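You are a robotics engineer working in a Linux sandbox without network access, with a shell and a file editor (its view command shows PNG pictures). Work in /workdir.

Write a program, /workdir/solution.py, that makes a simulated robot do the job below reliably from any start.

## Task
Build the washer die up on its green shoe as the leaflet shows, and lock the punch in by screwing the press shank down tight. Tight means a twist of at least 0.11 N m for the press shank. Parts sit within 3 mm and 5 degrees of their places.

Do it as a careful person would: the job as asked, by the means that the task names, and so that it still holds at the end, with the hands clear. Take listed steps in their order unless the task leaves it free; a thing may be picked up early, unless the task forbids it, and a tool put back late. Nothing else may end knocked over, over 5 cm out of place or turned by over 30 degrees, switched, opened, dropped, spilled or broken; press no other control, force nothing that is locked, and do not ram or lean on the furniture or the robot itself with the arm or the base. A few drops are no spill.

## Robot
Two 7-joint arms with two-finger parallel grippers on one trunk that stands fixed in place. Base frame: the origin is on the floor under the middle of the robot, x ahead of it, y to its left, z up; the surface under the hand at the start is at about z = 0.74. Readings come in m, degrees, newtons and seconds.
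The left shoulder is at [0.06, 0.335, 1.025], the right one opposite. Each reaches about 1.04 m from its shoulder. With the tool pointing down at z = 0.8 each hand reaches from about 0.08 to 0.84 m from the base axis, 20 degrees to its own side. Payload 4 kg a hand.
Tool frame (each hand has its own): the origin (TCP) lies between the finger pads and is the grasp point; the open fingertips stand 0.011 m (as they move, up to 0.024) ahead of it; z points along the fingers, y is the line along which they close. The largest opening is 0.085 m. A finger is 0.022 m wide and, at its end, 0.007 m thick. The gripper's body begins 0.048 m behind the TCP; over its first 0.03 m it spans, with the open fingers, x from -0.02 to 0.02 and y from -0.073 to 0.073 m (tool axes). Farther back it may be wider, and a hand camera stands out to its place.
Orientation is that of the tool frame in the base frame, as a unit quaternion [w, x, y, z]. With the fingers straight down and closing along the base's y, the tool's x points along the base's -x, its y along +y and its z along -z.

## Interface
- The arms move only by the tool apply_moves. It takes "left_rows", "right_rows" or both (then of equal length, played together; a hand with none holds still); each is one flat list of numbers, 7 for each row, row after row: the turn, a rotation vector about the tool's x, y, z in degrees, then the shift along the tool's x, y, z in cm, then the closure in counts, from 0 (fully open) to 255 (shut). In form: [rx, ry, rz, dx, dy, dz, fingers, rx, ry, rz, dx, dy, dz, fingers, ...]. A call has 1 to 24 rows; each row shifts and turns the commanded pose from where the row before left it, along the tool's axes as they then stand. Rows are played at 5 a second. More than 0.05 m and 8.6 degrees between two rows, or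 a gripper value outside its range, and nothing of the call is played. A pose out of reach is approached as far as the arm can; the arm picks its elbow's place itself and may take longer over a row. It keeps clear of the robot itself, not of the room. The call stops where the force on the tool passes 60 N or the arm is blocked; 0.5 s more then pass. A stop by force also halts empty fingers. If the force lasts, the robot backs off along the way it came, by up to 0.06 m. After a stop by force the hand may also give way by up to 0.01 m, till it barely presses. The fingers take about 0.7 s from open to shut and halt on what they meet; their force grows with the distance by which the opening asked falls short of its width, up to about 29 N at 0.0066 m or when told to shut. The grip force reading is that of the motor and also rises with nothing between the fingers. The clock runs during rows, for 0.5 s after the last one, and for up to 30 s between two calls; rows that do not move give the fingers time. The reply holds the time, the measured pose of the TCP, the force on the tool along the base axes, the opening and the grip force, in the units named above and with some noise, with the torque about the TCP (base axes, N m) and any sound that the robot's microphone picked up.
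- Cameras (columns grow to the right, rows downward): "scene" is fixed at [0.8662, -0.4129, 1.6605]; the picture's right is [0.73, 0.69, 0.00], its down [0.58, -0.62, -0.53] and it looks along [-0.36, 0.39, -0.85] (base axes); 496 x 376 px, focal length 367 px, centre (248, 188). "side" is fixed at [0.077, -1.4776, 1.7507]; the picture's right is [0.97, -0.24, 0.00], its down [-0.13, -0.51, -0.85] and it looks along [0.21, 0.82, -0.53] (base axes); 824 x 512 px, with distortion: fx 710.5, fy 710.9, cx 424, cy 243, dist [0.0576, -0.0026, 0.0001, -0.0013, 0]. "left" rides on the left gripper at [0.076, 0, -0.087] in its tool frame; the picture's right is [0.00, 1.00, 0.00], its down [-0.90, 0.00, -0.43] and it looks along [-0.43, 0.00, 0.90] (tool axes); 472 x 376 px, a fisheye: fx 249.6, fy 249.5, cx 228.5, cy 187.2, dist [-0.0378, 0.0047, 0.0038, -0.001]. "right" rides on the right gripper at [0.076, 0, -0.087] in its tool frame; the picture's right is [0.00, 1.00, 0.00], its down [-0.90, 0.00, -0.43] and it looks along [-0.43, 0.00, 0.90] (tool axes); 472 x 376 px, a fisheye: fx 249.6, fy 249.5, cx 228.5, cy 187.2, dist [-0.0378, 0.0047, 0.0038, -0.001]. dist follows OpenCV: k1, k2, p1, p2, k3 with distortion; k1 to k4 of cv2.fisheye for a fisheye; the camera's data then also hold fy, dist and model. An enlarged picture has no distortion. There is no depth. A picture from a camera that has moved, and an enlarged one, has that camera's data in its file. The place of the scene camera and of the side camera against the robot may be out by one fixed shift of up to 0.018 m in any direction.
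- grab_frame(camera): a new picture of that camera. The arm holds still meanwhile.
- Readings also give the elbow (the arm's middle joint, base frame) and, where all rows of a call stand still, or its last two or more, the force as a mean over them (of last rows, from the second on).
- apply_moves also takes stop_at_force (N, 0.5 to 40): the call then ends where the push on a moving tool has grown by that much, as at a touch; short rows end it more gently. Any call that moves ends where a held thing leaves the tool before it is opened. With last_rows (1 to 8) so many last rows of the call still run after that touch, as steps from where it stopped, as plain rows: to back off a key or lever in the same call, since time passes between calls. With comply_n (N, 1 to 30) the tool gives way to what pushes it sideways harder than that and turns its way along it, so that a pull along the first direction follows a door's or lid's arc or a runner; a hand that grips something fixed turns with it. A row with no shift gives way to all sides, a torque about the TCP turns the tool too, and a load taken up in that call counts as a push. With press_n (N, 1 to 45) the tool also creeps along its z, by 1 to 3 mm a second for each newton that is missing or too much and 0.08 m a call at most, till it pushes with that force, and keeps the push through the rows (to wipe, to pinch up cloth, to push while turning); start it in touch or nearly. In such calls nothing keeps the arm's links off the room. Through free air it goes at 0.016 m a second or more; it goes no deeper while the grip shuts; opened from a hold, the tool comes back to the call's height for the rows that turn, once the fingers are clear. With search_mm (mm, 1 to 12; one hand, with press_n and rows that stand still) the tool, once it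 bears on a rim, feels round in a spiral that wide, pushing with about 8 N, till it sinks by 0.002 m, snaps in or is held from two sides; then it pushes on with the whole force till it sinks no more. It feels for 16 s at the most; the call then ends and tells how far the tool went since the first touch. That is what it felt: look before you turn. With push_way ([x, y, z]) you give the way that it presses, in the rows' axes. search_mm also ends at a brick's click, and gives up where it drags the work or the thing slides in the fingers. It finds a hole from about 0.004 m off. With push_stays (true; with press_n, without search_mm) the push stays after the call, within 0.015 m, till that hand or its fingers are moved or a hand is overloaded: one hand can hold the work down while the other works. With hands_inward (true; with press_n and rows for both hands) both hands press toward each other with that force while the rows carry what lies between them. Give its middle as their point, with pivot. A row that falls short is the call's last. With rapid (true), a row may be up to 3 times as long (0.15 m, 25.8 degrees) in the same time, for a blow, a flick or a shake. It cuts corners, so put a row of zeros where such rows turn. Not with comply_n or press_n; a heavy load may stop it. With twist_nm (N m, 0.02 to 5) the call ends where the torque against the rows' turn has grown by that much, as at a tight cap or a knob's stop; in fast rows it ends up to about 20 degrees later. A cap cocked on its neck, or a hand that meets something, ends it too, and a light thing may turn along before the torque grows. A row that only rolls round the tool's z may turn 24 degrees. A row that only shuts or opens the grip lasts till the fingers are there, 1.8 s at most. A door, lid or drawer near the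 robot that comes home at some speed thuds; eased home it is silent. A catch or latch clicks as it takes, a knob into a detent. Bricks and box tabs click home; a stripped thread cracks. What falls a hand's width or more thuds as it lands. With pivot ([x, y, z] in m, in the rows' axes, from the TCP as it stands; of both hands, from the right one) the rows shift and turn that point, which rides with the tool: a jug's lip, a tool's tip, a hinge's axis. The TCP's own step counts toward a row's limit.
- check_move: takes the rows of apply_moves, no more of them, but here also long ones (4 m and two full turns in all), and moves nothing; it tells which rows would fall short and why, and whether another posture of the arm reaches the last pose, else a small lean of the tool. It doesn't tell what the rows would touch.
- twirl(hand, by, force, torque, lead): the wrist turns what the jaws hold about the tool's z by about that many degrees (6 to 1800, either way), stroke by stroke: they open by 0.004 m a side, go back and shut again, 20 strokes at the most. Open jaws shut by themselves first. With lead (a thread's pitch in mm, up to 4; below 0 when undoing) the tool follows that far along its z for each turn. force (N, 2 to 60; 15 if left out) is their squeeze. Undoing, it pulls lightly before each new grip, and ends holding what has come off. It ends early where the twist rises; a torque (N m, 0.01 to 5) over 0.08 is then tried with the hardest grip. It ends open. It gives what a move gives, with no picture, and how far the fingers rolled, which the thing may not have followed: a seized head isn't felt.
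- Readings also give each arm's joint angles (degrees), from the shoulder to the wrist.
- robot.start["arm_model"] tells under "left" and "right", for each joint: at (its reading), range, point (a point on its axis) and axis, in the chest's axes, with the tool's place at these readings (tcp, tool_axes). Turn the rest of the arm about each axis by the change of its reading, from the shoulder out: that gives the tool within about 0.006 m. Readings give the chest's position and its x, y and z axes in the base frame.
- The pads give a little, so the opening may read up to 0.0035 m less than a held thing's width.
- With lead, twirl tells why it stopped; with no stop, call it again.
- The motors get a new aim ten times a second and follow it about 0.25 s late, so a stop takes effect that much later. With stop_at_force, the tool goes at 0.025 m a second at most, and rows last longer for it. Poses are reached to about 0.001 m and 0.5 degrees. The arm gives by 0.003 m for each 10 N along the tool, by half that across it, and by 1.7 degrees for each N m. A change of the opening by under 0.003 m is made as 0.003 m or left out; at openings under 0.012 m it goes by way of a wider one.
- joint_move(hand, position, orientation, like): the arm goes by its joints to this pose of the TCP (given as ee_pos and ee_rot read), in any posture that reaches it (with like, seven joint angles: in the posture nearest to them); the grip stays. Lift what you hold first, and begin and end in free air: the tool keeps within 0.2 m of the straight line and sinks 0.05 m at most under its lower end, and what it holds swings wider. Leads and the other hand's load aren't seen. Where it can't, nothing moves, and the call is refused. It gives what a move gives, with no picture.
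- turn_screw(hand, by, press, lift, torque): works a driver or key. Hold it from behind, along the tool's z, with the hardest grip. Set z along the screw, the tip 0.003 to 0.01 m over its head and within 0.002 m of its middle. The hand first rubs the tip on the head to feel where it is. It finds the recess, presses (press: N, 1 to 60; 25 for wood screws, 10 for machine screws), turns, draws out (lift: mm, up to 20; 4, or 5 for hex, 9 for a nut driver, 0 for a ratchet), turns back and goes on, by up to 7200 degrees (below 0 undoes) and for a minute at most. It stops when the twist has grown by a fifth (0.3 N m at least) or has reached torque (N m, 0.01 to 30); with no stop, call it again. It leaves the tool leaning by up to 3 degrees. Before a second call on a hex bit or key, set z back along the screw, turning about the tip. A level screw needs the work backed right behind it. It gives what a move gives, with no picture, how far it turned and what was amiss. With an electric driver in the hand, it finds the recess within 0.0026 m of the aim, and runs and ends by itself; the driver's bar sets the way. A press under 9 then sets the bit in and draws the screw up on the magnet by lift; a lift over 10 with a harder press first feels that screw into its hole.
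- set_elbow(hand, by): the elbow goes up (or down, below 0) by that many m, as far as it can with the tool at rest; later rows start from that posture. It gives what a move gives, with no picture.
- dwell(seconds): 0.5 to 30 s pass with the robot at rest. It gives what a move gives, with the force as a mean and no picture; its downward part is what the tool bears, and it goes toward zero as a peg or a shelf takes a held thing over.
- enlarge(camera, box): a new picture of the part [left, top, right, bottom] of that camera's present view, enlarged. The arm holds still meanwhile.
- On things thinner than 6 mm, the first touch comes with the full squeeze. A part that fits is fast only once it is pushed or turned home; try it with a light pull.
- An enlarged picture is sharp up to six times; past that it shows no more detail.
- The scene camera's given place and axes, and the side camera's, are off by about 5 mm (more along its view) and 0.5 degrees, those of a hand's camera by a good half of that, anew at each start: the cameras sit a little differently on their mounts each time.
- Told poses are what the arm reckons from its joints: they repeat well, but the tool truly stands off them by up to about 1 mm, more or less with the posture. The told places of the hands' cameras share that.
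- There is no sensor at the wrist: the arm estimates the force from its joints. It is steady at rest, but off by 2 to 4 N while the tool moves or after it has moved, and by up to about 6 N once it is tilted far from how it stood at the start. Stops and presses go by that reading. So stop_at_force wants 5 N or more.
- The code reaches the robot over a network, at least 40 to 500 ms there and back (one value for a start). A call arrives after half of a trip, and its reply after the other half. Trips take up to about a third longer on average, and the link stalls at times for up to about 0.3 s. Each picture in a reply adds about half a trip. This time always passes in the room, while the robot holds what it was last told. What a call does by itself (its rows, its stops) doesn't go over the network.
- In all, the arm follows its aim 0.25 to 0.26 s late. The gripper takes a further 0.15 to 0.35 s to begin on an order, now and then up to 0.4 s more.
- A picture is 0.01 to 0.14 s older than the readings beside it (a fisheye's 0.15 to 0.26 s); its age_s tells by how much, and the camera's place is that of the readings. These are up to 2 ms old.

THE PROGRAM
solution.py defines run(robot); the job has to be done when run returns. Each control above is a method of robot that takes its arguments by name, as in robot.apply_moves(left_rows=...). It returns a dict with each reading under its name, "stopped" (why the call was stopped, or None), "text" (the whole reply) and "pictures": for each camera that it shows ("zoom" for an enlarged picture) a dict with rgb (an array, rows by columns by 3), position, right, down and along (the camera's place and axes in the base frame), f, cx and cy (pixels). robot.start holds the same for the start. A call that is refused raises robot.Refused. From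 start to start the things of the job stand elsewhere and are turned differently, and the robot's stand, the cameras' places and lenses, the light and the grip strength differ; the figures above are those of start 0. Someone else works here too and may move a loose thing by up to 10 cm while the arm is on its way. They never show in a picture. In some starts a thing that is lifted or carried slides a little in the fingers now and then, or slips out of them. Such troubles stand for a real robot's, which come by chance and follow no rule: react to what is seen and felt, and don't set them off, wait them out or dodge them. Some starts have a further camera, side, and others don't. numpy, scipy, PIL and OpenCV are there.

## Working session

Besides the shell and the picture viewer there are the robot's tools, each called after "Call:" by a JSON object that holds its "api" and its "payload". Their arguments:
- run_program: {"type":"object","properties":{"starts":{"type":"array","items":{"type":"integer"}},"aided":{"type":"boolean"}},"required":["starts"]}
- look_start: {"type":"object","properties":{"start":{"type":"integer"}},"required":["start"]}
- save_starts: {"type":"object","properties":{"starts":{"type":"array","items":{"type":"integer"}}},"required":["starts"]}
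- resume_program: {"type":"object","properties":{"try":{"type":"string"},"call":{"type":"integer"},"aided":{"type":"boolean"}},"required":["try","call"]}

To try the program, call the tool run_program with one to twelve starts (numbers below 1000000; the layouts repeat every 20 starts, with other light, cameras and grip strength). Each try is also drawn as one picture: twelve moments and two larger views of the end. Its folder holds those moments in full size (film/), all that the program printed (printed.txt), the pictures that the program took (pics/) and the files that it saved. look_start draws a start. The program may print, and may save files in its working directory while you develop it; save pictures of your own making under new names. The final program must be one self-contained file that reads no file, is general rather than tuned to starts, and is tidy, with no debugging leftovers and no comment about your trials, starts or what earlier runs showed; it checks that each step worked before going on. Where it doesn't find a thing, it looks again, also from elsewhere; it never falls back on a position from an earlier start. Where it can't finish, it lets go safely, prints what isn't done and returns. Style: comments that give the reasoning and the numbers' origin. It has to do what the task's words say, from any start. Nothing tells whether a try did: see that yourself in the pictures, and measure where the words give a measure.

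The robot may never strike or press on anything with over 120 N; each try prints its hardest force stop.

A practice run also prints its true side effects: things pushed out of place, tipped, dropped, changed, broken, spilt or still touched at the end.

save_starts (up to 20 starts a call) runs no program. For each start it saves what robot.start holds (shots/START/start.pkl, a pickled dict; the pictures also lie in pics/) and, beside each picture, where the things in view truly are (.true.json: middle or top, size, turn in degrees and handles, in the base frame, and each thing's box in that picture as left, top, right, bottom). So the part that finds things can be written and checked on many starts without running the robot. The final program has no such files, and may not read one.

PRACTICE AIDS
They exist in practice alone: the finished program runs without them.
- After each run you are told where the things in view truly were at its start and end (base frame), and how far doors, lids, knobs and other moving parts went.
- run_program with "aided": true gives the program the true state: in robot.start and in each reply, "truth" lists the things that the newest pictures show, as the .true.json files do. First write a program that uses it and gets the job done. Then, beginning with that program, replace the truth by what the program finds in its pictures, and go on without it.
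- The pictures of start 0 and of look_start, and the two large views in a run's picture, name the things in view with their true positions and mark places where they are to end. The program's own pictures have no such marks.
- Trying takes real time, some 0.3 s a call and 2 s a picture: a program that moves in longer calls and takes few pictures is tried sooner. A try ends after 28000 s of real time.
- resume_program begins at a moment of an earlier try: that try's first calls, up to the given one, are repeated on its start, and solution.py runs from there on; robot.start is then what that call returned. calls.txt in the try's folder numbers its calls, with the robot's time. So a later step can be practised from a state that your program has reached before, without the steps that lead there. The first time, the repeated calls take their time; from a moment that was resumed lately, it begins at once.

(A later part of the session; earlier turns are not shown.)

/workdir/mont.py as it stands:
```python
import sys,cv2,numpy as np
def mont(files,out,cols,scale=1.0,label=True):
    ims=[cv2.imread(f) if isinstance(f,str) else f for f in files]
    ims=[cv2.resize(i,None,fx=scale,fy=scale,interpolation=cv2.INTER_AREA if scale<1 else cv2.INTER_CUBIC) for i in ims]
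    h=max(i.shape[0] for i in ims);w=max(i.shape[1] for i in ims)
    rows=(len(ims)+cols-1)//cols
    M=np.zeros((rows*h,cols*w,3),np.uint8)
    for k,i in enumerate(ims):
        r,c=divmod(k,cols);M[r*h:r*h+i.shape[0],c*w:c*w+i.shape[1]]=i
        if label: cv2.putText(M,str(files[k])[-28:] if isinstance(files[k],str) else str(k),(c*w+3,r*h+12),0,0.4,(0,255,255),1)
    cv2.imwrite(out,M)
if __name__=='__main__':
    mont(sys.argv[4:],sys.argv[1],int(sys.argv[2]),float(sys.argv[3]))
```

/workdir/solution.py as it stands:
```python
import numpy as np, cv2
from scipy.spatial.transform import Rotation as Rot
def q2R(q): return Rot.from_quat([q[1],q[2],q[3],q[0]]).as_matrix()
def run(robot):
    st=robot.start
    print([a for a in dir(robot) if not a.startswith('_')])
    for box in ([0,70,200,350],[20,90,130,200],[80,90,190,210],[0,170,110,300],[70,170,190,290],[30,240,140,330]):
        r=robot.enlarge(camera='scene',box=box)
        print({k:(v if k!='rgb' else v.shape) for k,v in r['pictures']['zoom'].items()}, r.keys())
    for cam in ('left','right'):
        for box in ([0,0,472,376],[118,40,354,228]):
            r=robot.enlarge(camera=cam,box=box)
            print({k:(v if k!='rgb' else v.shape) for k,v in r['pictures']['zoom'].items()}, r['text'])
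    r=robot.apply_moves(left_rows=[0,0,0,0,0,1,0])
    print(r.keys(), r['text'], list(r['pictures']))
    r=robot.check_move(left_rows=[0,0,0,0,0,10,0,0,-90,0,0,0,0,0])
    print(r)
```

Call:
{"api": "run_program", "payload": {"starts": [16], "aided": true}}

```text
start 16: the program ran to its end; ended at 3 s after 12 calls; force stops 0; side effects: none; picture: runs/002_start16/film.png
truly, at the start (base frame, m): guide pillar middle [0.694, 0.11, 0.801], turned -128.0 degrees; die spring middle [0.446, -0.108, 0.756], turned 170.0 degrees; guide pillar middle [0.64, 0.041, 0.801], turned -128.0 degrees; die spring middle [0.385, 0.005, 0.756], turned 125.0 degrees; die ring middle [0.623, 0.183, 0.764], turned 88.0 degrees; stripper plate middle [0.44, -0.224, 0.768], turned -128.0 degrees; punch plate middle [0.497, -0.268, 0.774], turned -128.0 degrees; piercing punch middle [0.646, -0.09, 0.774], turned 18.0 degrees; press shank middle [0.585, -0.207, 0.758], turned 174.0 degrees; pillar holder middle [0.615, 0.117, 0.76], turned -128.0 degrees; plate holder middle [0.497, -0.268, 0.762], turned -128.0 degrees; washer die leaflet middle [0.873, 0.12, 0.873], turned -83.0 degrees
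truly, at the end (base frame, m): guide pillar middle [0.694, 0.11, 0.801], turned -128.0 degrees; die spring middle [0.446, -0.108, 0.756], turned 170.0 degrees; guide pillar middle [0.64, 0.041, 0.801], turned -128.0 degrees; die spring middle [0.385, 0.005, 0.756], turned 125.0 degrees; die ring middle [0.623, 0.183, 0.764], turned 88.0 degrees; stripper plate middle [0.44, -0.224, 0.768], turned -128.0 degrees; punch plate middle [0.497, -0.268, 0.774], turned -128.0 degrees; piercing punch middle [0.646, -0.09, 0.774], turned 18.0 degrees; press shank middle [0.585, -0.207, 0.758], turned 174.0 degrees; pillar holder middle [0.615, 0.117, 0.76], turned -128.0 degrees; plate holder middle [0.497, -0.268, 0.762], turned -128.0 degrees; washer die leaflet middle [0.873, 0.12, 0.873], turned -83.0 degrees
rce: [-0.6, 0.7, 0.1]
left_ft_torque: [0.05, 0.16, 0.14]
left_finger_gap: 0.0853
left_grasp_force: 0.1
left_joint angles: [-0.2, 32.0, -37.0, 76.1, 19.0, 78.1, 143.3]
left_elbow: [0.2801, 0.337, 1.383]
right_ee_pos: [0.427, -0.1708, 1.073]
right_ee_rot: [0.0, 0.0, 1.0, 0.0]
right_contact_force: [0.0, -0.3, 0.1]
right_ft_torque: [0.09, 0.0, -0.02]
right_finger_gap: 0.0853
right_grasp_force: 0.2
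right_joint angles: [-10.2, 17.5, -45.6, 86.3, 12.5, 81.5, 144.1]
right_elbow: [0.1789, -0.3591, 1.428]
left joints allow a turn about the tool's z of: [60.0, -360.0]
chest position: [-0.0, 0.0, 1.0249]
chest axes: [[1.0, 0.0, 0.0], [0.0, 1.0, 0.0], [0.0, 0.0, 1.0]] []
{'stopped': None, 'text': 'every row is in reach', 'every row is in reach': '', 'truth': [{'name': 'guide pillar', 'centre': [0.694, 0.11, 0.801], 'size': [0.016, 0.016, 0.102], 'yaw': -128.0, 'tilt': 0, 'foot_top_z': [0.75, 0.852]}, {'name': 'die spring', 'centre': [0.446, -0.108, 0.756], 'size': [0.03, 0.03, 0.032], 'yaw': 170.0, 'tilt': 0, 'foot_top_z': [0.74, 0.772]}, {'name': 'guide pillar', 'centre': [0.64, 0.041, 0.801], 'size': [0.016, 0.016, 0.102], 'yaw': -128.0, 'tilt': 0, 'foot_top_z': [0.75, 0.852]}, {'name': 'die spring', 'centre': [0.385, 0.005, 0.756], 'size': [0.03, 0.03, 0.032], 'yaw': 125.0, 'tilt': 0, 'foot_top_z': [0.74, 0.772]}, {'name': 'die ring', 'centre': [0.623, 0.183, 0.764], 'size': [0.03, 0.03, 0.02], 'yaw': 88.0, 'tilt': 0, 'foot_top_z': [0.754, 0.774]}, {'name': 'stripper plate', 'centre': [0.44, -0.224, 0.768], 'size': [0.128, 0.04, 0.01], 'yaw': -128.0, 'tilt': 0, 'foot_top_z': [0.763, 0.773]}, {'name': 'punch plate', 'centre': [0.497, -0.268, 0.774], 'size': [0.132, 0.044, 0.022], 'yaw': -128.0, 'tilt': 0, 'foot_top_z': [0.763, 0.785]}, {'name': 'piercing punch', 'centre': [0.646, -0.09, 0.774], 'size': [0.018, 0.018, 0.069], 'yaw': 18.0, 'tilt': 0, 'foot_top_z': [0.74, 0.809]}, {'name': 'press shank', 'centre': [0.585, -0.207, 0.758], 'size': [0.036, 0.036, 0.05], 'yaw': 174.0, 'tilt': 103, 'foot_top_z': [0.734, 0.781]}, {'name': 'pillar holder', 'centre': [0.615, 0.117, 0.76], 'size': [0.132, 0.184, 0.04], 'yaw': -128.0, 'tilt': 0, 'foot_top_z': [0.74, 0.78]}, {'name':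 'plate holder', 'centre': [0.497, -0.268, 0.762], 'size': [0.148, 0.208, 0.044], 'yaw': -128.0, 'tilt': 0, 'foot_top_z': [0.74, 0.784]}, {'name': 'washer die leaflet', 'centre': [0.873, 0.12, 0.873], 'size': [0.42, 0.193, 0.265], 'yaw': -83.0, 'tilt': 0, 'foot_top_z': [0.74, 1.005]}], 'pictures': {}}
```

```bash
cd /workdir; ls -R runs | head -60; cut -c1-400 runs/002_start16/printed.txt | head -30; cat runs/002_start16/calls.txt
```

```text
runs:
002_start16

runs/002_start16:
calls.txt
film
film.png
pics
printed.txt
solution.py

runs/002_start16/film:
00_0s.png
01_0s.png
02_0s.png
03_0s.png
04_0s.png
05_0s.png
06_3s.png
07_3s.png
08_3s.png
09_3s.png
10_3s.png
11_3s.png

runs/002_start16/pics:
000_left.json
000_left.png
000_right.json
000_right.png
000_scene.json
000_scene.png
000_side.json
000_side.png
001_zoom.json
001_zoom.png
002_zoom.json
002_zoom.png
003_zoom.json
003_zoom.png
004_zoom.json
004_zoom.png
005_zoom.json
005_zoom.png
006_zoom.json
006_zoom.png
007_zoom.json
007_zoom.png
008_zoom.json
008_zoom.png
009_zoom.json
009_zoom.png
010_zoom.json
010_zoom.png
['Refused', 'start']
{'position': array([0.2544, 0.6404, 1.3258]), 'right': array([-0.864 , -0.5035,  0.    ]), 'down': array([-0.2574,  0.4416, -0.8595]), 'along': array([ 0.4328, -0.7426, -0.5112]), 'f': 693.6, 'cx': 333.0, 'cy': 158.5, 'age_s': 0.092, 'rgb': (376, 496, 3)} dict_keys(['stopped', 'text', '1.34 times; it has an f, cx and cy of its own', 'truth', 'pictures'])
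{'position': array([0.2544, 0.6404, 1.3258]), 'right': array([-0.864 , -0.5035,  0.    ]), 'down': array([-0.2574,  0.4416, -0.8595]), 'along': array([ 0.4328, -0.7426, -0.5112]), 'f': 1765.6, 'cx': 839.3, 'cy': 335.0, 'age_s': 0.036, 'rgb': (376, 496, 3)} dict_keys(['stopped', 'text', '3.42 times; it has an f, cx and cy of its own', 'truth', 'pictures'])
{'position': array([0.2544, 0.6404, 1.3258]), 'right': array([-0.864 , -0.5035,  0.    ]), 'down': array([-0.2574,  0.4416, -0.8595]), 'along': array([ 0.4328, -0.7426, -0.5112]), 'f': 1618.4, 'cx': 602.1, 'cy': 307.1, 'age_s': 0.037, 'rgb': (376, 496, 3)} dict_keys(['stopped', 'text', '3.13 times; it has an f, cx and cy of its own', 'truth', 'pictures'])
{'position': array([0.2544, 0.6404, 1.3258]), 'right': array([-0.864 , -0.5035,  0.    ]), 'down': array([-0.2574,  0.4416, -0.8595]), 'along': array([ 0.4328, -0.7426, -0.5112]), 'f': 1494.0, 'cx': 717.3, 'cy': 52.1, 'age_s': 0.048, 'rgb': (376, 496, 3)} dict_keys(['stopped', 'text', '2.89 times; it has an f, cx and cy of its own', 'truth', 'pictures'])
{'position': array([0.2544, 0.6404, 1.3258]), 'right': array([-0.864 , -0.5035,  0.    ]), 'down': array([-0.2574,  0.4416, -0.8595]), 'along': array([ 0.4328, -0.7426, -0.5112]), 'f': 1618.4, 'cx': 617.7, 'cy': 56.4, 'age_s': 0.038, 'rgb': (376, 496, 3)} dict_keys(['stopped', 'text', '3.13 times; it has an f, cx and cy of its own', 'truth', 'pictures'])
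{'position': array([0.2544, 0.6404, 1.3258]), 'right': array([-0.864 , -0.5035,  0.    ]), 'down': array([-0.2574,  0.4416, -0.8595]), 'along': array([ 0.4328, -0.7426, -0.5112]), 'f': 2157.9, 'cx': 929.0, 'cy': -217.2, 'age_s': 0.049, 'rgb': (376, 496, 3)} dict_keys(['stopped', 'text', '4.18 times; it has an f, cx and cy of its own', 'truth', 'pictures'])
{'position': array([0.4474, 0.1478, 1.1072]), 'right': array([-0.0031,  1.    , -0.0017]), 'down': array([0.9029, 0.0036, 0.4298]), 'along': array([ 4.298e-01, -1.000e-04, -9.029e-01]), 'f': 110.0, 'cx': 235.8, 'cy': 235.8, 'age_s': 0.188, 'rgb': (472, 472, 3)} 0.44 times; it has an f, cx and cy of its own
{'position': array([0.4474, 0.1477, 1.1072]), 'right': array([-0.0035,  1.    , -0.0017]), 'down': array([0.9029, 0.0038, 0.4298]), 'along': array([ 0.4298, -0.    , -0.903 ]), 'f': 387.5, 'cx': 217.3, 'cy': 349.7, 'age_s': 0.165, 'rgb': (472, 472, 3)} 1.55 times; it has an f, cx and cy of its own
{'position': array([ 0.3511, -0.1705,  1.1599]), 'right': array([-9.e-04,  1.e+00, -5.e-04]), 'down': array([0.9026, 0.001 , 0.4304]), 'along': array([ 4.304e-01, -1.000e-04, -9.026e-01]), 'f': 110.0, 'cx': 235.8, 'cy': 235.8, 'age_s': 0.21, 'rgb': (472, 472, 3)} 0.44 times; it has an f, cx and cy of its own
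{'position': array([ 0.3511, -0.1705,  1.1599]), 'right': array([-8.e-04,  1.e+00, -5.e-04]), 'down': array([9.026e-01, 9.000e-04, 4.303e-01]), 'along': array([ 4.303e-01, -1.000e-04, -9.026e-01]), 'f': 387.5, 'cx': 217.3, 'cy': 349.7, 'age_s': 0.221, 'rgb': (472, 472, 3)} 1.55 times; it has an f, cx and cy of its own
dict_keys(['stopped', 'text', 'time_s', 'left_ee_pos', 'left_ee_rot', 'left_contact_force', 'left_ft_torque', 'left_finger_gap', 'left_grasp_force', 'left_joint angles', 'left_elbow', 'right_ee_pos', 'right_ee_rot', 'right_contact_force', 'right_ft_torque', 'right_finger_gap', 'right_grasp_force', 'right_joint angles', 'right_elbow', "left joints allow a turn about the tool's z of", 'chest positio
left_ee_pos: [0.5232, 0.1489, 1.0109]
left_ee_rot: [0.0, -0.002, 1.0, 0.0]
left_contact_force: [-0.6, 0.7, 0.1]
left_ft_torque: [0.05, 0.16, 0.14]
left_finger_gap: 0.0853
left_grasp_force: 0.1
left_joint angles: [-0.2, 32.0, -37.0, 76.1, 19.0, 78.1, 143.3]
left_elbow: [0.2801, 0.337, 1.383]
right_ee_pos: [0.427, -0.1708, 1.073]
right_ee_rot: [0.0, 0.0, 1.0, 0.0]
right_contact_force: [0.0, -0.3, 0.1]
right_ft_torque: [0.09, 0.0, -0.02]
right_finger_gap: 0.0853
right_grasp_force: 0.2
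right_joint angles: [-10.2, 17.5, -45.6, 86.3, 12.5, 81.5, 144.1]
right_elbow: [0.1789, -0.3591, 1.428]
left joints allow a turn about the tool's z of: [60.0, -360.0]
chest position: [-0.0, 0.0, 1.0249]
1 0.1 s enlarge
2 0.3 s enlarge
3 0.5 s enlarge
4 0.7 s enlarge
5 0.9 s enlarge
6 1.1 s enlarge
7 1.3 s enlarge
8 1.6 s enlarge
9 1.8 s enlarge
10 2.0 s enlarge
11 2.9 s apply_moves
12 3.0 s check_move
```

```bash
cd /workdir; python3 mont.py v/a.png 3 1.3 runs/002_start16/pics/00[1-6]_zoom.png;  python3 mont.py v/b.png 2 1.3 runs/002_start16/pics/00[7-9]_zoom.png runs/002_start16/pics/010_zoom.png
```

```text
(no output)
```

View /workdir/v/a.png

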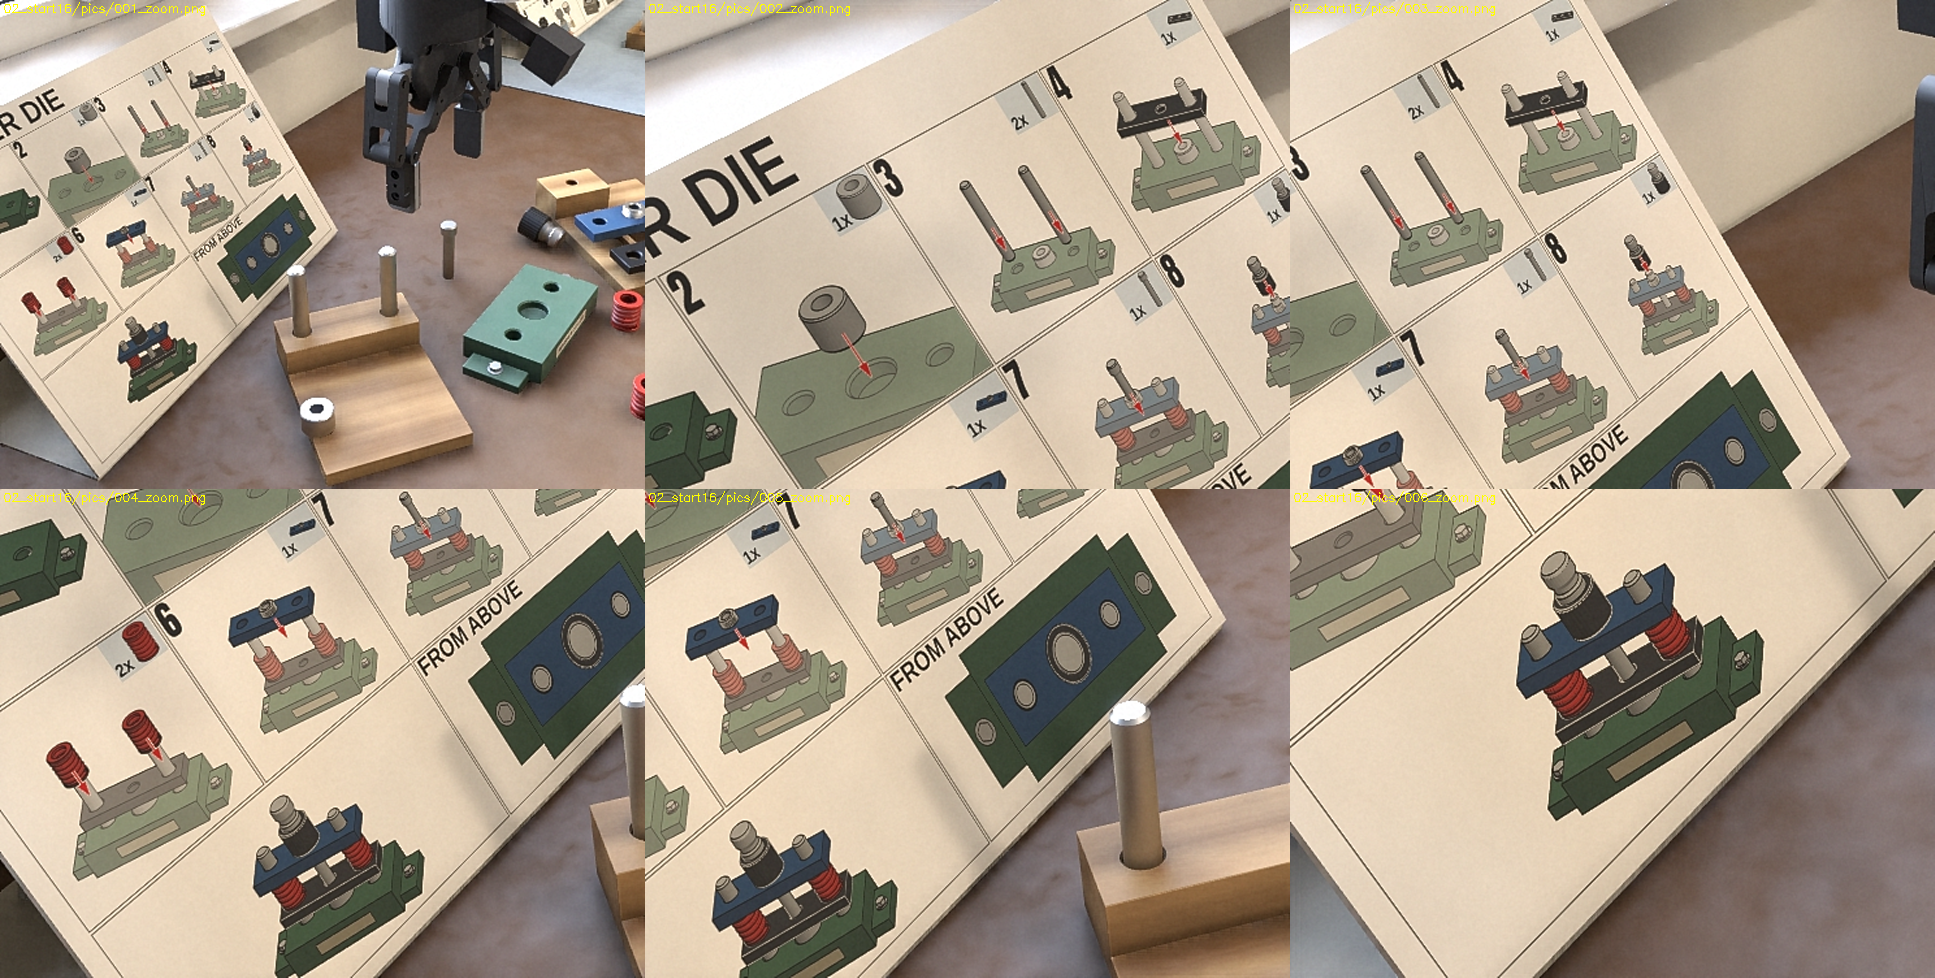

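View /workdir/v/b.png

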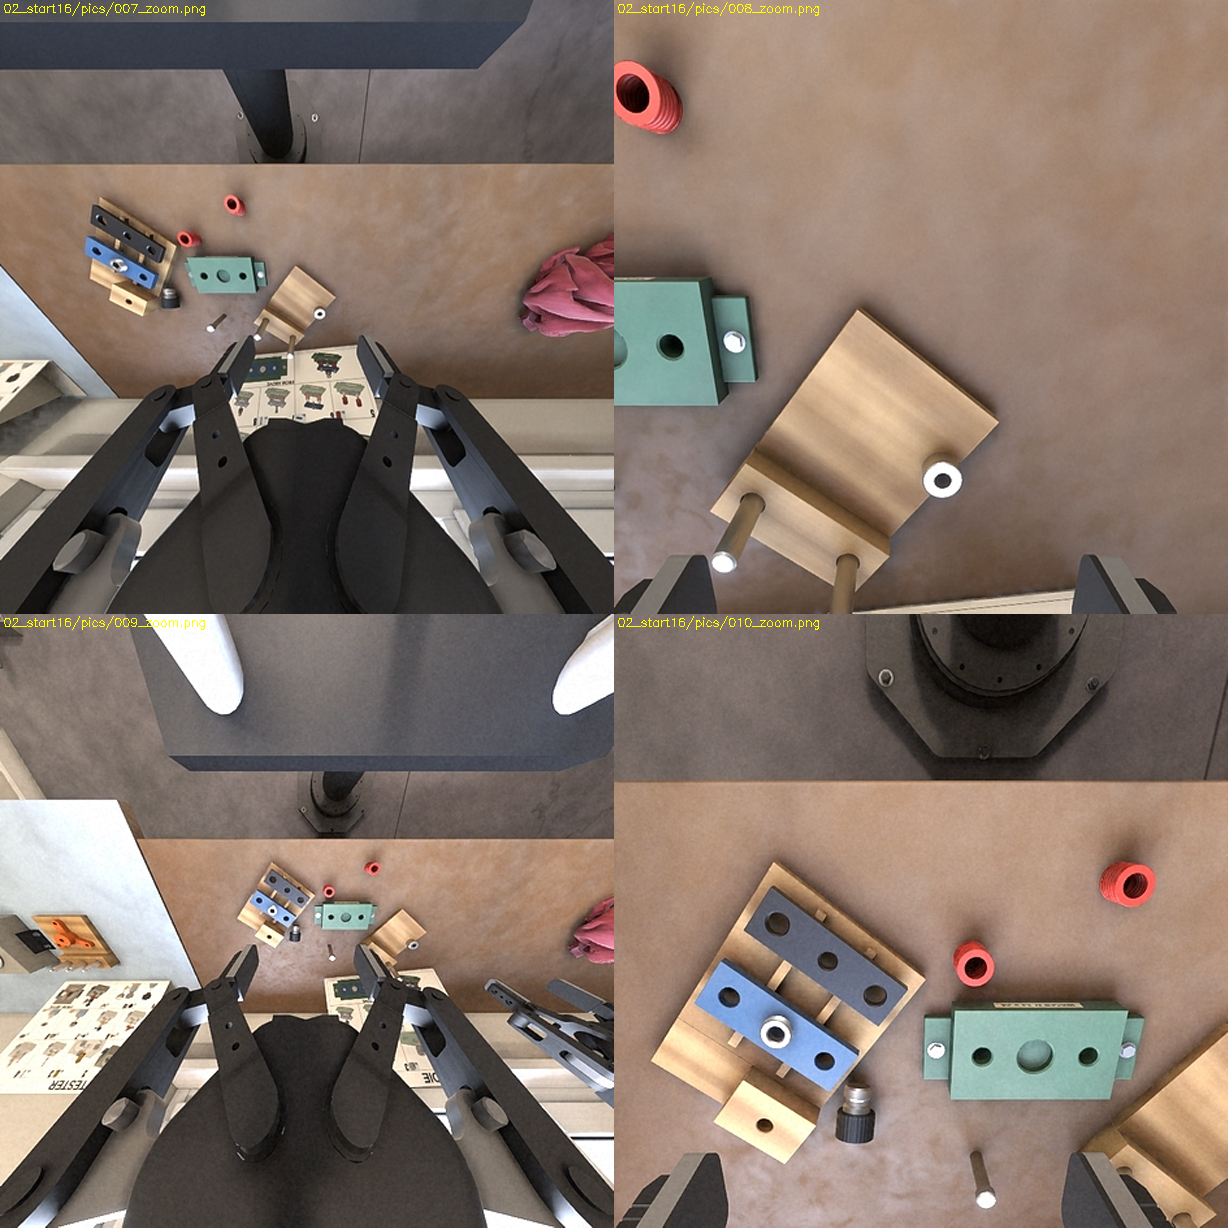

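```bash
cd /workdir; cat > explib.py <<'E'
import numpy as np, cv2, pickle, os, time
from scipy.spatial.transform import Rotation as Rot
def q2R(q): return Rot.from_quat([q[1],q[2],q[3],q[0]]).as_matrix()
def Rz(a): return Rot.from_euler('z',a,degrees=True).as_matrix()
DOWN=np.diag([-1.,1,-1])
def ori(yaw=0,pitch=0): return Rz(yaw)@DOWN@Rot.from_euler('y',pitch,degrees=True).as_matrix()
class B:
    def __init__(s,robot):
        s.r=robot; s.st=dict(robot.start); s.grip={'left':0,'right':0}; s.log=[]
        s.fe={h:robot.start['pictures'][h] for h in ('left','right')} if 'left' in robot.start.get('pictures',{}) else None
    def upd(s,r):
        s.st.update({k:v for k,v in r.items() if k!='pictures'}); return r
    def pose(s,h): return np.array(s.st[h+'_ee_pos']),q2R(s.st[h+'_ee_rot'])
    def rows(s,h,p,R,step=0.04,ang=8,g=None):
        p0,R0=s.pose(h); R=R0 if R is None else R
        rv=Rot.from_matrix(R0.T@R).as_rotvec(degrees=True)
        n=int(max(1,np.ceil(np.linalg.norm(p-p0)/step),np.ceil(np.linalg.norm(rv)/ang)))
        out=[];Rc=R0
        for i in range(n):
            out.append(list(rv/n)+list(Rc.T@(p-p0)/n*100)+[s.grip[h] if g is None else g])
            Rc=Rc@Rot.from_rotvec(rv/n,degrees=True).as_matrix()
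        return out
    def move(s,h,p,R=None,step=0.04,ang=8,**kw):
        rows=s.rows(h,np.array(p,float),R,step,ang)
        for i in range(0,len(rows),24):
            r=s.upd(s.r.apply_moves(**{h+'_rows':[float(x) for row in rows[i:i+24] for x in row]},**kw))
            if r['stopped']: print('STOP',r['stopped']);break
        return r
    def fingers(s,h,g,n=1):
        s.grip[h]=g
        return s.upd(s.r.apply_moves(**{h+'_rows':[0,0,0,0,0,0,g]*n}))
    def cam(s,h):
        p,R=s.pose(h)
        A=np.array([[0,1,0],[-0.9028,0,-0.43],[-0.43,0,0.9028]])
        return p+R@np.array([0.076,0,-0.087]),A@R.T
    def zoom(s,h,pt,rad,tag=''):
        c,A=s.cam(h); v=A@(np.array(pt)-c); d=np.linalg.norm(v)
        th=np.arccos(v[2]/d); u=v[:2]/np.linalg.norm(v[:2])*th*(1-0.0378*th*th)*249.6+[228.5,187.2]
        w=rad/d*249.6
        box=[max(0,u[0]-w),max(0,u[1]-w),min(472,u[0]+w),min(376,u[1]+w)]
        r=s.r.enlarge(camera=h,box=[int(round(x)) for x in box])
        z=r['pictures']['zoom']
        s.log.append(dict(tag=tag,h=h,pic=z,pose=s.pose(h),truth=r.get('truth'),gap=s.st[h+'_finger_gap'],box=box))
        return z
    def view(s,h,pt,dist,yaw=0,pitch=0,off=8):
        """camera looks at pt from dist; off degrees above its axis"""
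        R=ori(yaw,pitch); a=np.radians(25.47-off)
        p=np.array(pt)-R@(np.array([0.076,0,-0.087])+dist*np.array([-np.sin(a),0,np.cos(a)]))
        s.move(h,p,R); 
    def save(s,name='log.pkl'): pickle.dump(s.log,open(name,'wb'))
    def true(s,name): return [t for t in s.r.start['truth'] if t['name']==name]
E
cat > exp.py <<'E'
def run(robot):
    b=B(robot); print(os.getcwd())
    T=lambda n,i=0: np.array(b.true(n)[i]['centre'])
    shoe=np.array([0.51,-0.035,0.77])
    b.move('left',[0.4,0.35,1.05])
    h='right'
    for yaw,pitch in ((0,0),(60,0),(-30,0),(0,-25)):
        b.view(h,shoe,0.22,yaw,pitch); b.zoom(h,shoe,0.11,'shoe')
    b.view(h,shoe,0.22,0,0); b.zoom(h,shoe,0.03,'shoe')
    for n,rad in (('punch plate',0.08),('stripper plate',0.08),('press shank',0.04),('piercing punch',0.05)):
        p=T(n)
        for yaw,pitch in ((0,0),(60,-25)):
            b.view(h,p,0.2,yaw,pitch); b.zoom(h,p,rad,n)
            if n=='punch plate': b.zoom(h,p,0.025,n); b.zoom(h,p,0.14,n)
    p=T('press shank')
    b.view(h,p,0.25,-19,0);b.zoom(h,p,0.04,'shank')
    b.view(h,p,0.25,71,-30);b.zoom(h,p,0.04,'shank')
    b.move(h,[0.45,-0.3,1.05],ori())
    h='left'
    for n,rad in (('die ring',0.03),('die spring',0.03),('guide pillar',0.08)):
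        p=T(n)
        for yaw,pitch in ((0,0),(-20,-25)):
            b.view(h,p+[0,0,0.02*(n=='guide pillar')],0.22,yaw,pitch); b.zoom(h,p,rad,n)
    b.move(h,[0.4,0.2,1.0],ori())
    for g in (0,100,170,200,255):
        r=b.fingers(h,g,4); print(g,r['left_finger_gap'],r['left_grasp_force'])
        p,R=b.pose(h); b.zoom(h,p,0.065,'fingers')
    b.save()
E
cat explib.py exp.py > solution.py
```

```text
(no output)
```

Call:
{"api": "run_program", "payload": {"starts": [0], "aided": true}}

```text
start 0: the program ran to its end; ended at 77 s after 59 calls; force stops 0; side effects: none; picture: runs/003_start0/film.png
truly, at the start (base frame, m): guide pillar middle [0.662, 0.232, 0.801], turned -123.0 degrees; die spring middle [0.603, -0.044, 0.756], turned 11.0 degrees; guide pillar middle [0.614, 0.158, 0.801], turned -123.0 degrees; die spring middle [0.657, 0.063, 0.756], turned -88.0 degrees; die ring middle [0.392, 0.186, 0.75], turned 41.0 degrees; stripper plate middle [0.423, -0.229, 0.768], turned -100.0 degrees; punch plate middle [0.494, -0.241, 0.774], turned -100.0 degrees; piercing punch middle [0.685, -0.264, 0.774], turned -111.0 degrees; press shank middle [0.595, -0.416, 0.758], turned -109.0 degrees; plate holder middle [0.494, -0.241, 0.762], turned -100.0 degrees; pillar holder middle [0.583, 0.231, 0.76], turned -123.0 degrees
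truly, at the end (base frame, m): guide pillar middle [0.662, 0.232, 0.801], turned -123.0 degrees; die spring middle [0.603, -0.044, 0.756], turned 11.0 degrees; guide pillar middle [0.614, 0.158, 0.801], turned -123.0 degrees; die spring middle [0.657, 0.063, 0.756], turned -88.0 degrees; die ring middle [0.392, 0.186, 0.75], turned 41.0 degrees; stripper plate middle [0.423, -0.229, 0.768], turned -100.0 degrees; punch plate middle [0.494, -0.241, 0.774], turned -100.0 degrees; piercing punch middle [0.685, -0.264, 0.774], turned -111.0 degrees; press shank middle [0.595, -0.416, 0.758], turned -109.0 degrees; plate holder middle [0.494, -0.241, 0.762], turned -100.0 degrees; pillar holder middle [0.583, 0.231, 0.76], turned -123.0 degrees
/workdir/runs/003_start0
0 0.0852 0.0
100 0.0525 0.1
170 0.0285 0.1
200 0.0183 0.1
255 0.0 20.8
```

```bash
cd /workdir; ls runs/003_start0 runs/003_start0/pics/*zoom.png | head -60; F=$(ls runs/003_start0/pics/*zoom.png); python3 mont.py v/a.png 4 1 $(echo "$F" | head -12);  python3 mont.py v/b.png 4 1 $(echo "$F" | tail -n +13)
```

```text
runs/003_start0/pics/003_zoom.png
runs/003_start0/pics/006_zoom.png
runs/003_start0/pics/009_zoom.png
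runs/003_start0/pics/011_zoom.png
runs/003_start0/pics/013_zoom.png
runs/003_start0/pics/016_zoom.png
runs/003_start0/pics/017_zoom.png
runs/003_start0/pics/018_zoom.png
runs/003_start0/pics/020_zoom.png
runs/003_start0/pics/021_zoom.png
runs/003_start0/pics/022_zoom.png
runs/003_start0/pics/025_zoom.png
runs/003_start0/pics/027_zoom.png
runs/003_start0/pics/030_zoom.png
runs/003_start0/pics/032_zoom.png
runs/003_start0/pics/035_zoom.png
runs/003_start0/pics/037_zoom.png
runs/003_start0/pics/040_zoom.png
runs/003_start0/pics/042_zoom.png
runs/003_start0/pics/046_zoom.png
runs/003_start0/pics/048_zoom.png
runs/003_start0/pics/051_zoom.png
runs/003_start0/pics/053_zoom.png
runs/003_start0/pics/055_zoom.png
runs/003_start0/pics/058_zoom.png
runs/003_start0/pics/061_zoom.png
runs/003_start0/pics/064_zoom.png
runs/003_start0/pics/066_zoom.png
runs/003_start0/pics/068_zoom.png
runs/003_start0/pics/071_zoom.png

runs/003_start0:
calls.txt
film
film.png
log.pkl
pics
printed.txt
solution.py
```

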